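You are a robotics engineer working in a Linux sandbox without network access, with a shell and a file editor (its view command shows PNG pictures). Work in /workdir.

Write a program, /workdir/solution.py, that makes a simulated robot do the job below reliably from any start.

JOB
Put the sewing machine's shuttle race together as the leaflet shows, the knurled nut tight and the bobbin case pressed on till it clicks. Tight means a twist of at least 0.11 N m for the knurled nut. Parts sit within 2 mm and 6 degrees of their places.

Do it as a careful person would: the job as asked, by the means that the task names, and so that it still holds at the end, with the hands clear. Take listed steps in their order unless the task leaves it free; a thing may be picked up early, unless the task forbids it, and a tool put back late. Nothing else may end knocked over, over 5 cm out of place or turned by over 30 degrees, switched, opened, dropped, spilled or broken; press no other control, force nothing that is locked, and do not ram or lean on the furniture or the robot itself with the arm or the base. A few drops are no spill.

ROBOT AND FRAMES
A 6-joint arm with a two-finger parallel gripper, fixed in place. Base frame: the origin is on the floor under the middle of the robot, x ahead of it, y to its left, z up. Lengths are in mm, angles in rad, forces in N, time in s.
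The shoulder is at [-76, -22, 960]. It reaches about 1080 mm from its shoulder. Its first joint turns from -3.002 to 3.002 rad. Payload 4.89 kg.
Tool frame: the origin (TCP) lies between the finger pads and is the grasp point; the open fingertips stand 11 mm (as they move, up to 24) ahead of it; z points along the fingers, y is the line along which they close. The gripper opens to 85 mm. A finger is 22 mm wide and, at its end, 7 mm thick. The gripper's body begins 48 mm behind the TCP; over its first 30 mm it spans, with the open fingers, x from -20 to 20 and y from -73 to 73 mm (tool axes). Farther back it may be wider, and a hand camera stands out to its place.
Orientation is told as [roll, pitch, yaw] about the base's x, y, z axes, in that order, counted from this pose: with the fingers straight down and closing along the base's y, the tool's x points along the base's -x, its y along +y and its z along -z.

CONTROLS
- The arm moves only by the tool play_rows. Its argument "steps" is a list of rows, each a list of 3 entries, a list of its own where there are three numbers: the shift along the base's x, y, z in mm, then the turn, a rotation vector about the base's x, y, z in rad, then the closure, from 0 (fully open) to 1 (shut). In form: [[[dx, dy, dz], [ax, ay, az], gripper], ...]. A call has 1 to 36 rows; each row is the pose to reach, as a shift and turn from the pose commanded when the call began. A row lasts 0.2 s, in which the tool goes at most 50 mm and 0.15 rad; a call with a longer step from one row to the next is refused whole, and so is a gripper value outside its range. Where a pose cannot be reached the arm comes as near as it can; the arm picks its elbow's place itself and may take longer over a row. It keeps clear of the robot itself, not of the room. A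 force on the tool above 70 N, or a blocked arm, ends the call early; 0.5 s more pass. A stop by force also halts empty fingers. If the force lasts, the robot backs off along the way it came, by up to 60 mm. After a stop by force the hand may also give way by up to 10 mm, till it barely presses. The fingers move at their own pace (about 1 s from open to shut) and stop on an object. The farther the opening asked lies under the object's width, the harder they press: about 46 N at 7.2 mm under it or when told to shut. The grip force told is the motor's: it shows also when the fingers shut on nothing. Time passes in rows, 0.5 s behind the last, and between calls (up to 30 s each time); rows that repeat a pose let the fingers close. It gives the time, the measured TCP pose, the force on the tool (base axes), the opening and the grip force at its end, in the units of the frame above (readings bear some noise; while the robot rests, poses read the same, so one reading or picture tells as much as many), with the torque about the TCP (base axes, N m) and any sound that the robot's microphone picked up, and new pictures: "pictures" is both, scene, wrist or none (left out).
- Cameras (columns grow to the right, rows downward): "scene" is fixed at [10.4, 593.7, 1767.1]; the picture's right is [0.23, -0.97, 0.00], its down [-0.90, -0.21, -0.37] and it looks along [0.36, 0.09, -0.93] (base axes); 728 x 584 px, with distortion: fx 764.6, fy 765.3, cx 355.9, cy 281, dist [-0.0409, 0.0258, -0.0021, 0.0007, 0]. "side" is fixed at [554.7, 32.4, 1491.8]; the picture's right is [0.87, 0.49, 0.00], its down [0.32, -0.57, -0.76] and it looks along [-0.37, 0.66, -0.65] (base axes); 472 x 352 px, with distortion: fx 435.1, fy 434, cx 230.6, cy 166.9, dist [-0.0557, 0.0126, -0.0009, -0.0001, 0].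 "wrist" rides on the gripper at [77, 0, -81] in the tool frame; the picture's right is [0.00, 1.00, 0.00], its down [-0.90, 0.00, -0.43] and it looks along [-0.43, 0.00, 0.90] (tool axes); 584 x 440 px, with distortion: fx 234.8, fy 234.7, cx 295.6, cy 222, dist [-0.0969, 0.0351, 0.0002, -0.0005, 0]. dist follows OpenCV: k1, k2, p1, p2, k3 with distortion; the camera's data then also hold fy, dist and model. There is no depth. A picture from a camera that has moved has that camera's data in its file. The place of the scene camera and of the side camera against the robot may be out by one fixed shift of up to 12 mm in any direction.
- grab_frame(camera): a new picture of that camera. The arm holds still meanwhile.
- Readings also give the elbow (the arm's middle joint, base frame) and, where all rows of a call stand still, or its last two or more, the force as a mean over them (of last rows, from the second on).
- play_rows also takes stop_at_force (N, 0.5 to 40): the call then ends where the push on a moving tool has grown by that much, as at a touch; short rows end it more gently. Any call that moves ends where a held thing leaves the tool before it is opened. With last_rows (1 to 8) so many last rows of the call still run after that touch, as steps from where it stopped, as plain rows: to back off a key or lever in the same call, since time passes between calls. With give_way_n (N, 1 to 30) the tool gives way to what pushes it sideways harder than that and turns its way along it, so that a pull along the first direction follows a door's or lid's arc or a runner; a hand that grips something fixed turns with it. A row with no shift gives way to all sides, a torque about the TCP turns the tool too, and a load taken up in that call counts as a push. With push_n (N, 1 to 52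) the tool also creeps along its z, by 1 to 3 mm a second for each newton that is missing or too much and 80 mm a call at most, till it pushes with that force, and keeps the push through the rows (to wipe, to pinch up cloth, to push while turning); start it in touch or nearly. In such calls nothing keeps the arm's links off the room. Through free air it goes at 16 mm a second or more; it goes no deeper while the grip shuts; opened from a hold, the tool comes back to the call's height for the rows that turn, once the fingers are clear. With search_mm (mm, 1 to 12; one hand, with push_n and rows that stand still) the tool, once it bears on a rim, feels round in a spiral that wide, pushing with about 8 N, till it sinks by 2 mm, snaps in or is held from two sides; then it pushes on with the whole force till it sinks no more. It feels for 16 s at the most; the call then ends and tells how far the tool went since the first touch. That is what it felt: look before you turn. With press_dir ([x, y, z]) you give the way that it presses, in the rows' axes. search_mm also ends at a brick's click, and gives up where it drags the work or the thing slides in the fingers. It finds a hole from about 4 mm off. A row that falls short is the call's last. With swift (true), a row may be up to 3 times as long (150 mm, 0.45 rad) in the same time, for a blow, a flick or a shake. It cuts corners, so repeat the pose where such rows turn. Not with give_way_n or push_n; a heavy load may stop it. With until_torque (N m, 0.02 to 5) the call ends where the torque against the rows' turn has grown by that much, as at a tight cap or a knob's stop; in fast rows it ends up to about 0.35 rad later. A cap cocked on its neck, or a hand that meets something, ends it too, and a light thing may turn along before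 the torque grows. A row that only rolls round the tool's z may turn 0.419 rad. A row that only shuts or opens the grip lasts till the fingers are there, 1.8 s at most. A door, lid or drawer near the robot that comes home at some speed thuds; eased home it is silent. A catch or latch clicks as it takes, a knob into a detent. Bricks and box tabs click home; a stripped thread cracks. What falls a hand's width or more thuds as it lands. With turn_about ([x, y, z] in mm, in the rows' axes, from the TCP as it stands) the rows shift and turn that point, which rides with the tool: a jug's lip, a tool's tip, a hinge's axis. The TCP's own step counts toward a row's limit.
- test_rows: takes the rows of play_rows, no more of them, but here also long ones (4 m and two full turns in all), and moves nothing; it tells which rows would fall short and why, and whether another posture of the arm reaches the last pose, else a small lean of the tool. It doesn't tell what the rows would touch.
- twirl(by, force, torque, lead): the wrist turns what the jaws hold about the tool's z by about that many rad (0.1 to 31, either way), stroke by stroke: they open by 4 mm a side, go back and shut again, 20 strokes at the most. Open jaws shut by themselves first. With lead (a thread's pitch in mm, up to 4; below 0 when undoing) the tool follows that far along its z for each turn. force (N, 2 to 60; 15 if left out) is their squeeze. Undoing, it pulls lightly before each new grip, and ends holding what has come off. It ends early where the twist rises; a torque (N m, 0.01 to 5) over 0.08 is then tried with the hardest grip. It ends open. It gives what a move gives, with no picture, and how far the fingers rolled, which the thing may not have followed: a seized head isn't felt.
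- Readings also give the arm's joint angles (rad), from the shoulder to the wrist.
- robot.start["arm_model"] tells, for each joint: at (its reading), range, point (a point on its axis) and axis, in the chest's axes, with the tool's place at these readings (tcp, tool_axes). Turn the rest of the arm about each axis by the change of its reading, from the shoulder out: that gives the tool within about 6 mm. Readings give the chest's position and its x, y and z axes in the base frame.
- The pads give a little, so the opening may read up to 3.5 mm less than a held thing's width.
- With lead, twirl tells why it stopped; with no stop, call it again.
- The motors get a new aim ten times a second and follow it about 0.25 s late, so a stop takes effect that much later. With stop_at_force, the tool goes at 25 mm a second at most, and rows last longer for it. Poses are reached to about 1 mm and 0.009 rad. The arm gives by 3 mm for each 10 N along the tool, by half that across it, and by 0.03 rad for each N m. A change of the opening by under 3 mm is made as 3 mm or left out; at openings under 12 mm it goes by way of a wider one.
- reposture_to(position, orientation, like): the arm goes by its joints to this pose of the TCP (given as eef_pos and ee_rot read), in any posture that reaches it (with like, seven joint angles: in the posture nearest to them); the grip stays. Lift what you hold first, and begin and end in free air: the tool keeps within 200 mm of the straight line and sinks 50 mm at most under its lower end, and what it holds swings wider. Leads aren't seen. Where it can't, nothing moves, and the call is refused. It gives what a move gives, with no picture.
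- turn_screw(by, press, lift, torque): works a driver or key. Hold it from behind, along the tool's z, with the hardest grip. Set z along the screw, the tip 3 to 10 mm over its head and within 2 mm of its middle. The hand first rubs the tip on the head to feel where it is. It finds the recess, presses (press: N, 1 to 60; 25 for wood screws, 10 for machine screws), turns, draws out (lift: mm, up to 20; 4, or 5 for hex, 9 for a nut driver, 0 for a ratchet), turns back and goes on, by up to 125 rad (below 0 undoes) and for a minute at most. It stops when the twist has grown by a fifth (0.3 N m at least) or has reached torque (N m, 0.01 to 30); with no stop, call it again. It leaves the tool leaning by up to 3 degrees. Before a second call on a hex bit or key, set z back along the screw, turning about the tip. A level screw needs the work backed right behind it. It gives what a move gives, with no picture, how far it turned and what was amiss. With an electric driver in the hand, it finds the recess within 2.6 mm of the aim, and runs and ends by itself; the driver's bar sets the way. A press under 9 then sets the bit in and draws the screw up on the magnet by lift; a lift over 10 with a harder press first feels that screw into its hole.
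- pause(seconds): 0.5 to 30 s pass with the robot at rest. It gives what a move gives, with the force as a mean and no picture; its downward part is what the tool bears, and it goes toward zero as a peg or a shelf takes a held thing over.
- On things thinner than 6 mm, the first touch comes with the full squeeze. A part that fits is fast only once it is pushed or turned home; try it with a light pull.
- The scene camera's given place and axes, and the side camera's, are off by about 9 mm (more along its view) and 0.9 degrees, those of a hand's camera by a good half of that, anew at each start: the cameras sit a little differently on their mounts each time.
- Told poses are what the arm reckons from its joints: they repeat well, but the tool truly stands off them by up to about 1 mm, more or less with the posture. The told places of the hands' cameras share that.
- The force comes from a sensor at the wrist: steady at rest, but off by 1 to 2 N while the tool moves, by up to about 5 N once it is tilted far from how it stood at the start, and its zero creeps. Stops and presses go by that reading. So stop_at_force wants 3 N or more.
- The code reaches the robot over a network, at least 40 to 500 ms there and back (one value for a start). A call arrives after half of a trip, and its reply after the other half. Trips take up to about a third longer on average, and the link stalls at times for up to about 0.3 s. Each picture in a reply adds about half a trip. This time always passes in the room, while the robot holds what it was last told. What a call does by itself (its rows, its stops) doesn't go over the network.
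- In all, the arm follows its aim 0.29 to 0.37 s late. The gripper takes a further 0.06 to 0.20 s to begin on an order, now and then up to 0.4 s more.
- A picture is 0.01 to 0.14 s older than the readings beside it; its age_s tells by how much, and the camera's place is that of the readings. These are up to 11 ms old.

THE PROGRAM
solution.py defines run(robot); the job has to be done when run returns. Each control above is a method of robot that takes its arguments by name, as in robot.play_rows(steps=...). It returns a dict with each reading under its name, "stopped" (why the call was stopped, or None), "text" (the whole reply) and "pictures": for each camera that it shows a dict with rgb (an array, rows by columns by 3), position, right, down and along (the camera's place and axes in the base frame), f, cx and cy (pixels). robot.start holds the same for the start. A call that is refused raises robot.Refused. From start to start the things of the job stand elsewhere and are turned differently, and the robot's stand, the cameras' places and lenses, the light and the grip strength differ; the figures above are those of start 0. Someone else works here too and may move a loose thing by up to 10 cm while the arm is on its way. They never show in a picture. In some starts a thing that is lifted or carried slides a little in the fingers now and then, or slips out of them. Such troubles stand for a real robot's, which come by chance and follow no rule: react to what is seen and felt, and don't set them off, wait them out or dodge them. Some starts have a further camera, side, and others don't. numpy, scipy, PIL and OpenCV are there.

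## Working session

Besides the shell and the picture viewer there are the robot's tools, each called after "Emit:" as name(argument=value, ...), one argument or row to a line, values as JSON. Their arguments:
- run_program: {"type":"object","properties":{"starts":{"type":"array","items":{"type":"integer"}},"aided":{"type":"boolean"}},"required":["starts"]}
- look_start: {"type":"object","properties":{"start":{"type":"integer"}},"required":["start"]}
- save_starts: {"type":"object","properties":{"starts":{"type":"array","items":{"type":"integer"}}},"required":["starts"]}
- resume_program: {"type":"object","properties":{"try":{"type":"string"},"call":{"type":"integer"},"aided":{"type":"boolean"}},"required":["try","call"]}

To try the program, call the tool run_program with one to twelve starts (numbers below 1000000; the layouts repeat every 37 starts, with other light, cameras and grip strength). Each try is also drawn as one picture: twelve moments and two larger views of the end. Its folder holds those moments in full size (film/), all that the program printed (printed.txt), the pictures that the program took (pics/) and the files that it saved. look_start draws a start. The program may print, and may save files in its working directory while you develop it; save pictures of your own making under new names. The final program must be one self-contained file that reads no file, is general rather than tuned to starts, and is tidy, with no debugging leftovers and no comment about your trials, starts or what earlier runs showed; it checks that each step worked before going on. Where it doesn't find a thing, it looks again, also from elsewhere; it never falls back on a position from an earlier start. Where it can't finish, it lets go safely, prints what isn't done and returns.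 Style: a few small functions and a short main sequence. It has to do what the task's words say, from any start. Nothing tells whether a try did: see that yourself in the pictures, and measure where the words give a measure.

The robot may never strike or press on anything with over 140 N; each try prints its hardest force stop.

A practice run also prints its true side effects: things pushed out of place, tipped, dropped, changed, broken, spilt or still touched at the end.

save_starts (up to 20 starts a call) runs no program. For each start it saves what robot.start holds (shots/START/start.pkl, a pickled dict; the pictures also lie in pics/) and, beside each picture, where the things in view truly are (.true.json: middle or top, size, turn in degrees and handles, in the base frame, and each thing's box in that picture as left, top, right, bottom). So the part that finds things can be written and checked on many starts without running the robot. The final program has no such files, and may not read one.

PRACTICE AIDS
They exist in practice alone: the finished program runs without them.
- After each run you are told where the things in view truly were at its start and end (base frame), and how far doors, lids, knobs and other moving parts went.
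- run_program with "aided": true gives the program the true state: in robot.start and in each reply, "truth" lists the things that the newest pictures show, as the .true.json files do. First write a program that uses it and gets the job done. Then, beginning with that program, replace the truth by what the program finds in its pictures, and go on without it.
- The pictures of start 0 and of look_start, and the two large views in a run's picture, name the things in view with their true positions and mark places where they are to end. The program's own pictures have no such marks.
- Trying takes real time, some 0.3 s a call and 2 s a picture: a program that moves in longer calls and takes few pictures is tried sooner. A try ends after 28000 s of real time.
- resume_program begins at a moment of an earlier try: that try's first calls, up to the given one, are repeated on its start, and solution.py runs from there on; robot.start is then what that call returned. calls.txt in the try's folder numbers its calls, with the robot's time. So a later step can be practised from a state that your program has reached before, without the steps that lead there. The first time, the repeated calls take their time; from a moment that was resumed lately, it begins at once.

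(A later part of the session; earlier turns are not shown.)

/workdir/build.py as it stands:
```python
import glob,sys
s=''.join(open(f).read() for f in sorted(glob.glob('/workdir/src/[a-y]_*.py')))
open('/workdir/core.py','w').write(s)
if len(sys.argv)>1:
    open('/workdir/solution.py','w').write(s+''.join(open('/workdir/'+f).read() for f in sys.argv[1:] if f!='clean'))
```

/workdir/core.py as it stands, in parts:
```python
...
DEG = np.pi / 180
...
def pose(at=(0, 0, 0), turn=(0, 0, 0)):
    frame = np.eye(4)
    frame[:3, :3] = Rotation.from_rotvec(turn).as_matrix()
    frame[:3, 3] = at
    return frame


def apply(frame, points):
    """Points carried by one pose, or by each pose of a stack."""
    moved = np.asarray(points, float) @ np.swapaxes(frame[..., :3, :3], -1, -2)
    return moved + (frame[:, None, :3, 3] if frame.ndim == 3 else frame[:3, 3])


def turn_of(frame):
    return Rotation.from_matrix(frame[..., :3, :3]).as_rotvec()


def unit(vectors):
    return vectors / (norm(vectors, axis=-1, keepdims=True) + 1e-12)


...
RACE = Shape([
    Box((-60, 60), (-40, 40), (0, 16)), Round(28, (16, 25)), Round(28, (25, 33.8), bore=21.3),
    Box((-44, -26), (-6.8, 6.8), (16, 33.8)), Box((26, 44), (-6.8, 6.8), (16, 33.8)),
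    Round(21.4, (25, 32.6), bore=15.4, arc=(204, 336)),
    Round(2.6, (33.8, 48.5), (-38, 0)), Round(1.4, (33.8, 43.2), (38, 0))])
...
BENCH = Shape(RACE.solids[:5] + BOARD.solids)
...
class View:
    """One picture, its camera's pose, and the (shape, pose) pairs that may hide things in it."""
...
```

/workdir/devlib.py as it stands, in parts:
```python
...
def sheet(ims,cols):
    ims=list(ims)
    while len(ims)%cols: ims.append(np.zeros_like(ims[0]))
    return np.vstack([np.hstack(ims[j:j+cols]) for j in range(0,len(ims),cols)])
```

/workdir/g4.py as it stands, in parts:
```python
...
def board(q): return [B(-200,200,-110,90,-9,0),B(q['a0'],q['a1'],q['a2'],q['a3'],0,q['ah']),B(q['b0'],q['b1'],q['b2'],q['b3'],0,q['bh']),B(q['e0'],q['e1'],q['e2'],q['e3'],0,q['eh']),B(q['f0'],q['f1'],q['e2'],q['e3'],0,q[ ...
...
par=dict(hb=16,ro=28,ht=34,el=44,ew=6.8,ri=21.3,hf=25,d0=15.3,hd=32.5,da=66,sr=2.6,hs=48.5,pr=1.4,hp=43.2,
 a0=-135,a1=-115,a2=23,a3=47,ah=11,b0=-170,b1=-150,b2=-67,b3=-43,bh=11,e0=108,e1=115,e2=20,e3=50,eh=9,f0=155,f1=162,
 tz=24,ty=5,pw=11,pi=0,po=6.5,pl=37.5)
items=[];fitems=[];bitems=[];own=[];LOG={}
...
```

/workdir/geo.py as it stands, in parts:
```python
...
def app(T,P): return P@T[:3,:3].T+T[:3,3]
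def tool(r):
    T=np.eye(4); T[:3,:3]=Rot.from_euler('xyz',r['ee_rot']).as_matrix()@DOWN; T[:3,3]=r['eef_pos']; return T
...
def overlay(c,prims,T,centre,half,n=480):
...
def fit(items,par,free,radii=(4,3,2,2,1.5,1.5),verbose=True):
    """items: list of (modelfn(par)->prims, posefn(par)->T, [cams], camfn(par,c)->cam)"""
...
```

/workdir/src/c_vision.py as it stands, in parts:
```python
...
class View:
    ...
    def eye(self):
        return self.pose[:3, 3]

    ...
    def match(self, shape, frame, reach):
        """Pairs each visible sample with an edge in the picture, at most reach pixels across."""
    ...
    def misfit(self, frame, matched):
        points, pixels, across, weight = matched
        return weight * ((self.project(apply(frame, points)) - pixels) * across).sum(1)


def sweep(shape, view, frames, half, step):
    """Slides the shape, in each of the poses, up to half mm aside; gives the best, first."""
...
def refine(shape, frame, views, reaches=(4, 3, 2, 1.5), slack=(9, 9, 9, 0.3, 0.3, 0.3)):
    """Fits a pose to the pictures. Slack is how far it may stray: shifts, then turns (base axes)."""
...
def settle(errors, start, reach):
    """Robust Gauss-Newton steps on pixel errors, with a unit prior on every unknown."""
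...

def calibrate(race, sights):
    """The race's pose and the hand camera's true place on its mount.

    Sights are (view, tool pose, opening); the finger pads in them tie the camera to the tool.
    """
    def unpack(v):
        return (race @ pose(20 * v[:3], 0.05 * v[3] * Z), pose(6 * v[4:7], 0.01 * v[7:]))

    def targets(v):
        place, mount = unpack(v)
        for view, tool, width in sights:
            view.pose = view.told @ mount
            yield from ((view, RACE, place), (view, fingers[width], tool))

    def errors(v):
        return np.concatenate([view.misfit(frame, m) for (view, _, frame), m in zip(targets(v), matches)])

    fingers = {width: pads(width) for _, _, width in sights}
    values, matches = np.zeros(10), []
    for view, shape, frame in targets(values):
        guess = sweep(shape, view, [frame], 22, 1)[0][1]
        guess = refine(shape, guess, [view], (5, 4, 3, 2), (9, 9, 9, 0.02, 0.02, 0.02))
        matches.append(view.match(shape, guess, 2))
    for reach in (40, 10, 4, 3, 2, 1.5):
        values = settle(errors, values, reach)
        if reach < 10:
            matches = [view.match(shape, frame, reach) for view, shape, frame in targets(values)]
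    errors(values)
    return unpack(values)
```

```bash
cd /workdir; cat > t3.py <<'E'
from core import *
import pickle, geo
L=pickle.load(open('runs/004_start12/log.pkl','rb'))
for r in [r for r in L if r.get('tag')][:9]:
    M=inv(geo.tool(r))@View(r['pictures']['wrist']).told
    print(np.round(M[:3,3],2),np.round(turn_of(M),4),r['ee_rot'],r['pictures']['wrist']['age_s'])
E
python3 t3.py; cat > g5.py <<'E'
from g4 import *
cal=pickle.load(open('cal.pkl','rb'))
for s,(T,M) in cal.items():
    par.update({f'x{s}':T[0,3],f'y{s}':T[1,3],f'z{s}':T[2,3],f'a{s}_':np.degrees(np.arctan2(T[1,0],T[0,0]))})
    v=np.r_[M[:3,3],100*Rot.from_matrix(M[:3,:3]).as_rotvec()]; par.update({f'c{i}_{s}':v[i] for i in range(6)})
par.update(a0=-135,a1=-115,a2=22,a3=46,ah=9,b0=-170,b1=-150,b2=-68,b3=-42,bh=9,e0=112,e1=118,e2=25,e3=55,eh=9,f0=158,f1=164)
for it,o in zip(items,own): fit([it],par,o,radii=(3,2,2,1.5))
fit(items,par,sum(own,[])+'hb ro ht el ew ri hf d0 hd da sr hs pr hp'.split(),radii=(2,1.5))
for f in fitems: 
    q=dict(par); fit(f,q,'tz pw pi po pl'.split(),radii=(4,3,2,1.5))
fit(sum(fitems,[]),par,'tz ty pw pi po pl'.split(),radii=(4,3,2,1.5))
fit(bitems,par,'a0 a1 a2 a3 ah b0 b1 b2 b3 bh e0 e1 e2 e3 eh f0 f1'.split(),radii=(12,10,8,6,4,3,2,1.5))
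pickle.dump(par,open('par4.pkl','wb'))
ims=[]
for f in (fitems[0][0],fitems[1][7],fitems[1][9],fitems[3][0]):
    T=f[1](par); ims.append(overlay(f[3](par,f[2][0]),f[0](par),T,app(T,np.array([0,-30,0.])),35,360))
b=bitems[2]
for c,p in ((5,(-125,35,5)),(5,(-160,-55,5)),(7,(135,35,5)),(6,(135,35,5))):
    T=b[1](par); ims.append(overlay(b[3](par,b[2][c]),board(par),T,app(T,np.array(p,float)),40,360))
cv2.imwrite('v/a.png',sheet(ims,4))
E
time python3 g5.py
```

```text
[ 76.79   0.7  -80.9 ] [-0.3494 -0.3473  1.5445] [0.002, 0.0, 0.785] 0.047
[ 76.63   0.14 -80.95] [-0.3489 -0.3457  1.5445] [0.003, -0.002, 0.784] 0.035
[ 76.35   0.42 -80.95] [-0.3492 -0.346   1.5445] [0.003, -0.002, 0.784] 0.023
[ 76.37   0.46 -81.  ] [-0.3488 -0.3473  1.5439] [0.0, 0.0, 0.784] 0.038
[ 76.4   -0.3  -80.95] [-0.3494 -0.3508  1.5438] [-0.003, 0.002, 2.182] 0.044
[ 77.6    0.46 -80.7 ] [-0.3471 -0.3487  1.5445] [-0.002, 0.0, -0.609] 0.041
[ 76.59   0.41 -80.58] [-0.3495 -0.3492  1.544 ] [-0.002, -0.499, 1.386] 0.047
[ 77.35   0.37 -80.8 ] [-0.3486 -0.349   1.5441] [0.0, -0.504, 0.19] 0.043
[ 76.83   0.51 -80.93] [-0.3504 -0.3486  1.5436] [0.0, -0.003, 0.792] 0.035
med res 0.257 {'x3': 484.24, 'y3': 725.21, 'z3': 767.3, 'a3_': -45.01, 'c0_3': -0.88, 'c1_3': 2.18, 'c2_3': -3.72, 'c3_3': 0.12, 'c4_3': -0.32, 'c5_3': -0.56}
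med res 0.258 {'x12': 412.83, 'y12': 654.52, 'z12': 766.8, 'a12_': -45.11, 'c0_12': -3.9, 'c1_12': -3.27, 'c2_12': 4.18, 'c3_12': 0.59, 'c4_12': -0.41, 'c5_12': 0.57}
med res 0.284 {'x2': 591.43, 'y2': 618.75, 'z2': 767.9, 'a2_': -44.9, 'c0_2': 2.72, 'c1_2': 1.85, 'c2_2': -10.8, 'c3_2': 1.15, 'c4_2': 0.63, 'c5_2': -0.32}
med res 0.289 {'x17': 484.87, 'y17': 654.79, 'z17': 767.85, 'a17_': -44.92, 'c0_17': -0.06, 'c1_17': -3.29, 'c2_17': -5.53, 'c3_17': 1.09, 'c4_17': -0.08, 'c5_17': -0.07}
med res 0.247 {'x3': 484.18, 'y3': 725.24, 'z3': 767.71, 'a3_': -44.98, 'c0_3': -0.87, 'c1_3': 1.78, 'c2_3': -3.66, 'c3_3': -0.11, 'c4_3': -0.29, 'c5_3': -0.63, 'x12': 412.85, 'y12': 654.52, 'z12': 767.51, 'a12_': -44.77, 'c0_12': -4.36, 'c1_12': -3.8, 'c2_12': 4.06, 'c3_12': 0.13, 'c4_12': -0.06, 'c5_12': 0.15, 'x2': 591.45, 'y2': 618.75, 'z2': 768.43, 'a2_': -44.89, 'c0_2': 2.84, 'c1_2': 1.33, 'c2_2': -10.92, 'c3_2': 0.81, 'c4_2': 0.53, 'c5_2': -0.3, 'x17': 484.83, 'y17': 654.81, 'z17': 768.44, 'a17_': -44.64, 'c0_17': -0.7, 'c1_17': -3.98, 'c2_17': -5.76, 'c3_17': 0.61, 'c4_17': 0.36, 'c5_17': -0.45, 'hb': 15.86, 'ro': 28.06, 'ht': 33.41, 'el': 44.23, 'ew': 6.78, 'ri': 21.28, 'hf': 24.62, 'd0': 15.36, 'hd': 32.1, 'da': 66.12, 'sr': 2.67, 'hs': 47.97, 'pr': 1.67, 'hp': 42.38}
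med res 0.267 {'tz': 24.95, 'pw': 12.41, 'pi': -0.03, 'po': 5.51, 'pl': 37.82}
med res 0.153 {'tz': 25.06, 'pw': 10.85, 'pi': 0.73, 'po': 6.05, 'pl': 37.6}
med res 0.4 {'tz': 26.74, 'pw': 12.28, 'pi': 0.56, 'po': 5.58, 'pl': 39.61}
med res 0.267 {'tz': 26.03, 'pw': 12.11, 'pi': 0.05, 'po': 5.32, 'pl': 39.01}
med res 0.402 {'tz': 24.39, 'ty': 6.61, 'pw': 11.6, 'pi': 0.44, 'po': 5.99, 'pl': 38.04}
med res 0.261 {'a0': -134.97, 'a1': -115.08, 'a2': 25.62, 'a3': 49.44, 'ah': 5.89, 'b0': -169.6, 'b1': -150.97, 'b2': -69.33, 'b3': -41.46, 'bh': 3.94, 'e0': 86.26, 'e1': 86.31, 'e2': 24.28, 'e3': 55.44, 'eh': 4.3, 'f0': 153.58, 'f1': 153.66}
real	0m38.555s
user	0m50.922s
sys	0m0.400s
```

View /workdir/v/a.png

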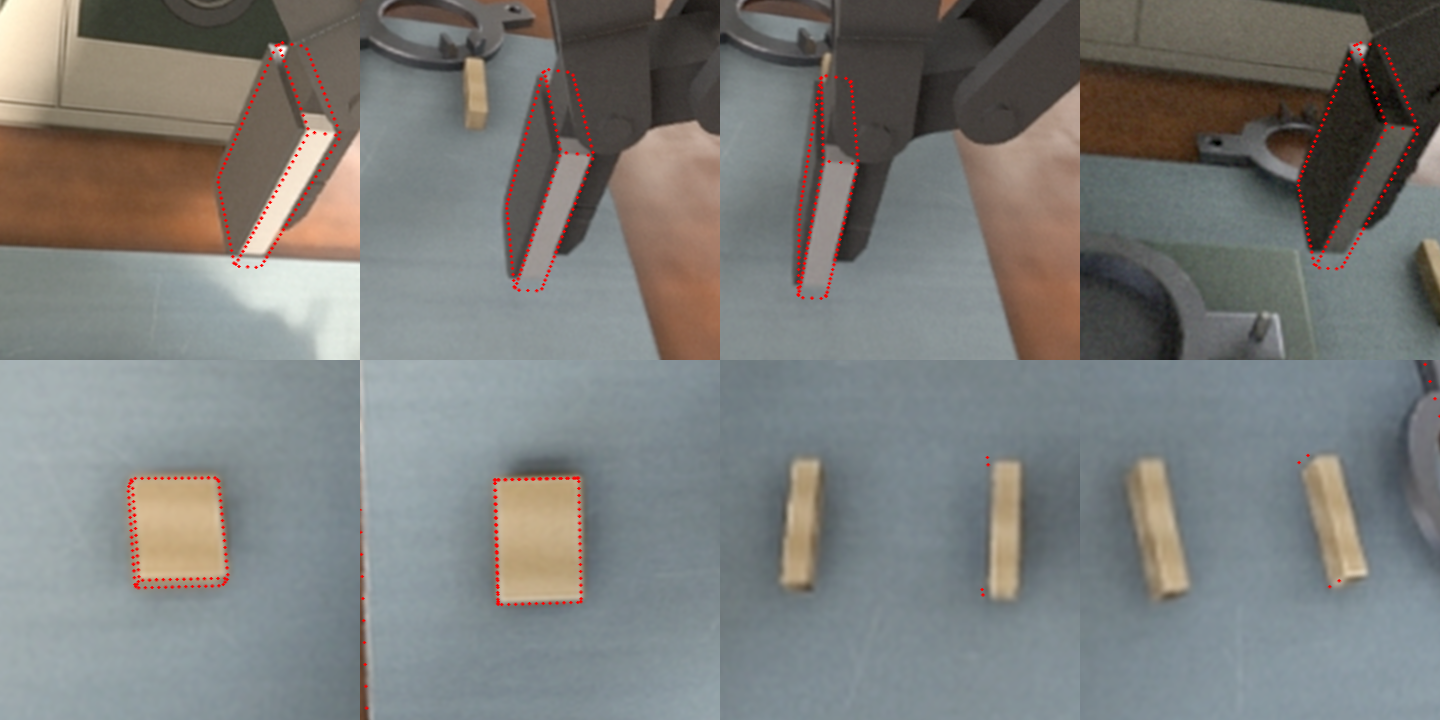

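```bash
cd /workdir; python3 - <<'E'
s=open('src/c_vision.py').read()
s=s[:s.index('def calibrate(')]+'''def calibrate(race, views):
    """The race's pose, and how the hand camera truly sits against its told pose."""
    def unpack(v):
        mount = pose(6 * v[4:7], 0.01 * v[7:])
        for view in views:
            view.pose = view.told @ mount
        return race @ pose(20 * v[:3], 0.05 * v[3] * Z), mount

    def errors(v):
        place = unpack(v)[0]
        return np.concatenate([view.misfit(place, m) for view, m in zip(views, matches)])

    values, matches = np.zeros(10), []
    for view in views:
        guess = sweep(RACE, view, [race], 25, 1)[0][1]
        guess = refine(RACE, guess, [view], (5, 4, 3, 2), (9, 9, 9, 0.02, 0.02, 0.02))
        matches.append(view.match(RACE, guess, 2))
    for reach in (40, 10, 4, 3, 2, 1.5):
        values = settle(errors, values, reach)
        if reach < 10:
            matches = [view.match(RACE, unpack(values)[0], reach) for view in views]
    return unpack(values)
'''
open('src/c_vision.py','w').write(s)
E
cat > src/d_arm.py <<'E'


# ---------------------------------------------------------------- the arm

class Trouble(Exception):
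    """A step did not work."""


def lead(width):
    """How far the fingertips stand ahead of the TCP at this opening."""
    return 24 - (width - 10) ** 2 / 420


class Arm:
    """Moves, grips and takes pictures; knows what the arm can reach."""

    def __init__(self, robot):
        self.robot, self.closure, self.mount = robot, 0.0, np.eye(4)
        self.shoulder = np.add(robot.start["chest position"], robot.start["arm_model"]["point"][0])
        self.read(robot.start)

    def read(self, reply):
        self.reply, self.width = reply, reply["width"]
        self.tool = pose(reply["eef_pos"], Rotation.from_euler("xyz", reply["ee_rot"]).as_rotvec())
        self.tool[:3, :3] *= (-1, 1, -1)
        return reply

    def wrist(self, tool):
        """For tool poses: the wrist's three housings, and the axis from which the roll counts."""
        centre = tool[..., :3, 3] - 242 * tool[..., :3, 2]
        x, y = np.moveaxis(centre - self.shoulder, -1, 0)[:2]
        bearing = np.arctan2(y, x) - np.arcsin(134 / np.maximum(np.hypot(x, y), 134))
        side = np.stack([-np.sin(bearing), np.cos(bearing), 0 * x], -1)
        link = unit(np.cross(tool[..., :3, 2], side))
        return np.stack([centre, centre - 100 * link, centre - 100 * link - 134 * side], -2), link

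    def roll(self, tool):
        link = self.wrist(tool)[1]
        return np.arctan2((link * tool[..., :3, 1]).sum(-1), -(link * tool[..., :3, 0]).sum(-1))

    def reaches(self, tool):
        stretch = norm(self.wrist(tool)[0][..., 2, :] - self.shoulder, axis=-1)
        return (stretch < 810) & (np.abs(self.roll(tool)) < 2.95)

    def aimed(self, at, pointing, roll):
        """The tool pose at a place, with its fingers' direction and the last joint's roll."""
        tool = pose(at)
        tool[:3, 2] = unit(np.asarray(pointing, float))
        link = self.wrist(tool)[1]
        tool[:3, 0] = -np.cos(roll) * link - np.sin(roll) * np.cross(tool[:3, 2], link)
        tool[:3, 1] = np.cross(tool[:3, 2], tool[:3, 0])
        return tool

    def drawn_in(self, tool):
        """The same pose, moved toward the robot as far as is needed to reach it."""
        inward, roll = unit((self.shoulder - tool[:3, 3]) * (1, 1, 0)), np.clip(self.roll(tool), -2.9, 2.9)
        ways = [tool] + [self.aimed(tool[:3, 3] + d * inward, tool[:3, 2], roll) for d in range(0, 400, 4)]
        return next((way for way in ways if self.reaches(way)), tool)

    def play(self, poses, start, **options):
        rows = [[list(p[:3, 3] - start[:3, 3]), list(turn_of(p @ inv(start))), self.closure] for p in poses]
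        return self.read(self.robot.play_rows(steps=rows, **options))

    def move(self, goal, pace=40, **options):
        """Goes in a line to a pose, easing in and out; True if nothing stopped it."""
        start, rolls = self.tool, (self.roll(self.tool), self.roll(goal))
        swing = abs(rolls[1] - rolls[0]) + 2 * norm(goal[:3, 2] - start[:3, 2])
        count = int(1.5 * max(norm(goal[:3, 3] - start[:3, 3]) / pace, swing / 0.12)) + 1
        shares = [s * s * (3 - 2 * s) for s in np.linspace(0, 1, count + 1)]
        path = [self.aimed(*((1 - s) * start + s * goal)[:3, [3, 2]].T, np.interp(s, (0, 1), rolls))
                for s in shares]
        for i in range(0, count, 22):
            if self.play(path[i + 1:i + 23], path[i], **options)["stopped"]:
                return False
        return True

    def look(self, screens=()):
        picture = self.read(self.robot.grab_frame(camera="wrist"))["pictures"]["wrist"]
        return View(picture, self.mount, screens)
E
cat > collect.py <<'E'


def run(robot):
    import pickle
    arm=Arm(robot); log=[]
    def snap(tag):
        r=robot.grab_frame(camera='wrist'); r['tag']=tag; r['tool']=arm.tool; r['arm']=arm.reply['joint angles'],arm.roll(arm.tool),arm.width; log.append(r); return View(r['pictures']['wrist'],arm.mount)
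    v=View(robot.start['pictures']['scene']); hits=[]
    for z in range(680,861,30):
        ax=v.pose[:3,2]; c=v.eye+ax*(z-v.eye[2])/ax[2]
        face=np.arctan2(c[1],c[0])-np.pi/2
        hits+=sweep(BENCH,v,[pose(c,(face+a*DEG)*Z) for a in range(-75,76,3)],300,3.5)[:1]
    race=refine(BENCH,max(hits,key=lambda h:h[0])[1],[v],(8,6,4,3,2),(20,20,20,.001,.001,.1))
    DOWN=pose(turn=np.pi*Y)
    def over(at,yaw,ahead,height,lean=0):
        return arm.drawn_in(pose([at[0],at[1],race[2,3]+height],(turn_of(race)[2]+np.pi/2+yaw)*Z)@pose(ahead*X,-lean*Y)@DOWN)
    def scan(x):
        arm.move(over(apply(race,[x,-30,0]),0,77,170)); return snap('scan')
    arm.move(over(apply(race,[0,-30,0]),0,40,200)); v=snap('first')
    race=sweep(BENCH,v,[race@pose(turn=a*DEG*Z) for a in (-2,0,2)],60,2)[0][1]
    race=refine(BENCH,race,[v],(8,6,4,3,2),(20,20,20,.001,.001,.05))
    views=[]
    for yaw,ahead,h,lean in ((-1.4,20,80,0),(0,-20,90,.5),(0,45,80,0),(1.4,20,80,0)):
        arm.move(over(race[:3,3],yaw,ahead,h,lean)); views.append(snap('block'))
    race,arm.mount=calibrate(race,views)
    arm.move(over(race[:3,3],0,0,130))
    for x in (-200,0,200): scan(x)
    T={t['name']:t for r in log for t in r.get('truth',[])}
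    for n in ('race ring','knurled nut','shuttle hook','bobbin case','orange bobbin'):
        c=np.array(T[n]['centre']); l=apply(inv(race),c); h=72 if norm(l[:2])<120 or l[1]>120 else 48
        yaws=[-1.4,0,1.4] if arm.roll(arm.tool)>0 else [1.4,0,-1.4]
        arm.move(arm.drawn_in(pose((race[2,3]+90-arm.tool[2,3])*Z)@arm.tool)); arm.move(over(c,yaws[0],22,90))
        for yaw in yaws:
            arm.move(over(c,yaw,22,h)); snap(n)
    arm.move(arm.drawn_in(pose(60*Z)@arm.tool))
    pickle.dump((race,arm.mount,log),open('log.pkl','wb'))
E
python3 build.py collect.py
```

```text
(no output)
```

Emit:
run_program(
  starts=[0],
  aided=true,
)

```text
start 0: the program ran to its end; ended at 127 s after 60 calls; force stops 0; side effects: none; picture: runs/005_start0/film.png
truly, at the start (base frame, mm): shuttle hook middle [374.0, 773.0, 783.0], turned 126.0 degrees; orange bobbin middle [308.0, 689.0, 781.0], turned -45.0 degrees; race ring middle [540.0, 619.0, 778.0], turned -144.0 degrees; knurled nut middle [363.0, 605.0, 775.0], turned 165.0 degrees; bobbin case middle [222.0, 703.0, 776.0], turned -147.0 degrees
truly, at the end (base frame, mm): shuttle hook middle [374.0, 773.0, 783.0], turned 126.0 degrees; orange bobbin middle [308.0, 689.0, 781.0], turned -45.0 degrees; race ring middle [540.0, 619.0, 778.0], turned -144.0 degrees; knurled nut middle [363.0, 605.0, 775.0], turned 165.0 degrees; bobbin case middle [222.0, 703.0, 776.0], turned -147.0 degrees; shuttle race block middle [414.0, 654.0, 792.0], turned -45.0 degrees; shuttle race work board middle [407.0, 647.0, 768.0], turned -45.0 degrees; left table drawer middle [326.0, 750.0, 666.0], slid to 0.0 (shut 0.0, open 240.0); shuttle race leaflet middle [523.0, 891.0, 891.0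], turned -45.0 degrees
truly, parts that move: left table drawer slides from 0 (shut) to 240 (open) mm: 0 at the start, 0 to 0 on the way, 0 at the end; table leaf turns from 0 (shut) to 119 (open) degrees: -0 at the start, -0 to -0 on the way, -0 at the end; needle bar slides from -3 (shut) to 29 (open) mm: 29 at the start, 29 to 29 on the way, 29 at the end; presser foot slides from 0 (shut) to 10 (open) mm: 1 at the start, 1 to 1 on the way, 1 at the end; slide plate slides from 0 (shut) to 52 (open) mm: 0 at the start, 0 to 0 on the way, 0 at the end
```

```bash
cd /workdir; ls runs; python3 -c "
import pickle,glob,numpy as np
race,m,L=pickle.load(open(sorted(glob.glob('runs/*start0'))[-1]+'/log.pkl','rb'))
print(race[:3,3],m[:3,3],L[0].keys()); print(L[0]['text'])
for r in L[::3]: print(r['tag'],r['arm'],r['pictures']['wrist']['age_s'])
"
```

```text
003_start3
004_start12
004_start17
004_start2
005_start0
[414.03901779 654.57878562 767.60088604] [-0.36262117  7.60492373  7.2527357 ] dict_keys(['stopped', 'text', 'taken', 'truth', 'pictures', 'tag', 'tool', 'arm'])
taken
first ([0.894, 0.691, 0.0, 1.065, 1.751, 1.573, 0.108], np.float64(0.10818635924520834), 85.3) 0.098
block ([0.888, 0.813, 0.0, 1.178, 1.995, 1.569, 0.103], np.float64(0.10314602453905483), 85.3) 0.084
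scan ([0.887, 0.764, 0.0, 1.028, 1.799, 1.571, 0.103], np.float64(0.10294398441105874), 85.3) 0.093
race ring ([0.742, 0.916, 0.0, 1.077, 1.995, 1.573, -0.037], np.float64(-0.0353223030179152), 85.3) 0.095
knurled nut ([0.904, 0.649, 0.0, 1.506, 2.157, 1.573, 0.126], np.float64(0.12465203580899084), 85.3) 0.108
shuttle hook ([1.018, 1.054, 0.0, 0.806, 1.857, 1.573, 0.237], np.float64(0.2360737270427979), 85.3) 0.078
bobbin case ([1.147, 0.77, 0.0, 1.358, 2.129, 1.571, 0.365], np.float64(0.3644801765266893), 85.3) 0.089
orange bobbin ([1.035, 0.766, 0.0, 1.293, 2.058, 1.574, 0.257], np.float64(0.2559340990668206), 85.3) 0.099
```

```bash
cd /workdir && ls && cat build.py && cat src/a_shapes.py src/b_models.py
```

```text
build.py
cal.pkl
collect.py
core.py
devlib.py
g1.py
g2.py
g3.py
g4.py
g5.py
geo.py
par4.pkl
par_race.pkl
pics
runs
shots
solution.py
src
start0
summ.py
t1.py
t2.py
t3.py
v
import glob,sys
s=''.join(open(f).read() for f in sorted(glob.glob('/workdir/src/[a-y]_*.py')))
open('/workdir/core.py','w').write(s)
if len(sys.argv)>1:
    open('/workdir/solution.py','w').write(s+''.join(open('/workdir/'+f).read() for f in sys.argv[1:] if f!='clean'))
"""Puts the shuttle race together: hook, bobbin, ring, nut and case, in the leaflet's order.

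Things are found by matching the edges of their shapes to the pictures. Poses are 4 x 4
matrices in the base frame (mm). The race's own frame has its origin on the work board
under the race's middle, x from the stud to the pin and y toward the leaflet.
"""
from itertools import product

import cv2
import numpy as np
from numpy.linalg import inv, norm
from scipy import fft
from scipy.optimize import least_squares
from scipy.spatial.transform import Rotation

X, Y, Z = np.eye(3)
DEG = np.pi / 180


# ---------------------------------------------------------------- poses and shapes

def pose(at=(0, 0, 0), turn=(0, 0, 0)):
    frame = np.eye(4)
    frame[:3, :3] = Rotation.from_rotvec(turn).as_matrix()
    frame[:3, 3] = at
    return frame


def apply(frame, points):
    """Points carried by one pose, or by each pose of a stack."""
    moved = np.asarray(points, float) @ np.swapaxes(frame[..., :3, :3], -1, -2)
    return moved + (frame[:, None, :3, 3] if frame.ndim == 3 else frame[:3, 3])


def turn_of(frame):
    return Rotation.from_matrix(frame[..., :3, :3]).as_rotvec()


def unit(vectors):
    return vectors / (norm(vectors, axis=-1, keepdims=True) + 1e-12)


def line(start, end, facing=(0, 0, 0)):
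    """Edge samples: rows of point, direction and, on an outline of a round wall, its normal."""
    count = int(np.clip(norm(end - start) / 1.5, 1, 40))
    return [[start + (end - start) * (i + 0.5) / count, unit(end - start), facing]
            for i in range(count)]


class Box:
    def __init__(self, x, y, z):
        self.spans = np.array([sorted(x), sorted(y), sorted(z)], float)

    def distance(self, x, y, z):
        gaps = [np.abs(v - span.mean()) - np.ptp(span) / 2 for v, span in zip((x, y, z), self.spans)]
        return np.maximum(np.maximum(gaps[0], gaps[1]), gaps[2])

    def edges(self):
        corners = np.array(list(product(*self.spans)))
        return [sample for a, b in product(corners, corners)
                if (a != b).sum() == 1 and (b >= a).all() for sample in line(a, b)]


class Round:
    """An upright cylinder or cone; with a bore a tube, of which an arc (degrees) may be kept."""

    def __init__(self, radius, z, at=(0, 0), top=None, bore=0, arc=(0, 360)):
        self.radii, self.z, self.at = (radius, top or radius), z, np.array([*at, 0.0])
        self.bore, self.arc = bore, np.radians(arc)

    def distance(self, x, y, z):
        x, y = x - self.at[0], y - self.at[1]
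        r, (low, high) = np.sqrt(x * x + y * y), self.z
        wall = self.radii[0] + (self.radii[1] - self.radii[0]) * np.clip((z - low) / (high - low), 0, 1)
        gap = np.maximum(r - wall, np.maximum(low - z, z - high))
        if self.bore:
            gap = np.maximum(gap, self.bore - r)
        if np.ptp(self.arc) < 6:
            aside = np.abs((np.arctan2(y, x) - self.arc.mean() + np.pi) % (2 * np.pi) - np.pi)
            gap = np.maximum(gap, r * (aside - np.ptp(self.arc) / 2))
        return gap

    def spokes(self, count):
        angles = self.arc[0] + np.ptp(self.arc) * (np.arange(count) + 0.5) / count
        return [np.cos(a) * X + np.sin(a) * Y for a in angles]

    def edges(self):
        rims = [*zip(self.radii, self.z), (self.bore, self.z[1]), (self.bore, self.z[0])]
        found = [[self.at + r * out + z * Z, np.cross(Z, out), 0 * Z] for r, z in rims if r
                 for out in self.spokes(max(8, int(np.ptp(self.arc) * r / 1.5)))]
        if self.radii[0] == self.radii[1]:
            for out in self.spokes(round(np.ptp(self.arc) / (10 * DEG))):
                found += line(*[self.at + r * out + z * Z for r, z in rims[:2]], out)
        if np.ptp(self.arc) < 6:
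            for a in self.arc:
                ends = [self.at + r * (np.cos(a) * X + np.sin(a) * Y) + z * Z for r, z in rims]
                for i in range(4):
                    found += line(ends[i - 1], ends[i])
        return found


class Shape:
    """Solids less holes, with samples of the edges that remain on the outside."""

    def __init__(self, solids, holes=()):
        self.solids, self.holes = solids, holes
        rows = np.array([row for piece in (*solids, *holes) for row in piece.edges()], float)
        points, ways, facing = rows.transpose(1, 0, 2)
        across = unit(np.cross(ways, (0.01, 0.02, 1)))
        probes = [points + 0.2 * (np.cos(a) * across + np.sin(a) * np.cross(ways, across))
                  for a in (np.arange(16) + 0.5) * np.pi / 8]
        buried = (self.distance(np.array(probes)) < 0).sum(0)
        flat = np.abs(buried - 8) < 2
        keep = np.where(facing.any(1), flat, ~flat & (buried > 1) & (buried < 15))
        self.points, self.ways, self.facing = points[keep], ways[keep], facing[keep]
        self.radius = norm(self.points[:, :2], axis=1).max()
        self.middle = (self.points[:, 2].min() + self.points[:, 2].max()) / 2 * Z

    def distance(self, points):
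        """About how far points lie outside of the shape (below 0: inside)."""
        xyz = np.moveaxis(points, -1, 0).astype(np.float32, order="C")
        gap = np.minimum.reduce([solid.distance(*xyz) for solid in self.solids])
        for hole in self.holes:
            gap = np.maximum(gap, -hole.distance(*xyz))
        return gap


RACE = Shape([
    Box((-60, 60), (-40, 40), (0, 16)), Round(28, (16, 25)), Round(28, (25, 33.8), bore=21.3),
    Box((-44, -26), (-6.8, 6.8), (16, 33.8)), Box((26, 44), (-6.8, 6.8), (16, 33.8)),
    Round(21.4, (25, 32.6), bore=15.4, arc=(204, 336)),
    Round(2.6, (33.8, 48.5), (-38, 0)), Round(1.4, (33.8, 43.2), (38, 0))])
BOARD = Shape([Box((-200, 200), (-110, 90), (-9, 0))])
BENCH = Shape(RACE.solids[:5] + BOARD.solids)


def pads(width):
    tip = 24 - (width - 10) ** 2 / 420
    return Shape([Box((-11, 11), (side * width / 2, side * (width / 2 + 6.3)), (tip - 37.5, tip))
                  for side in (-1, 1)])
```

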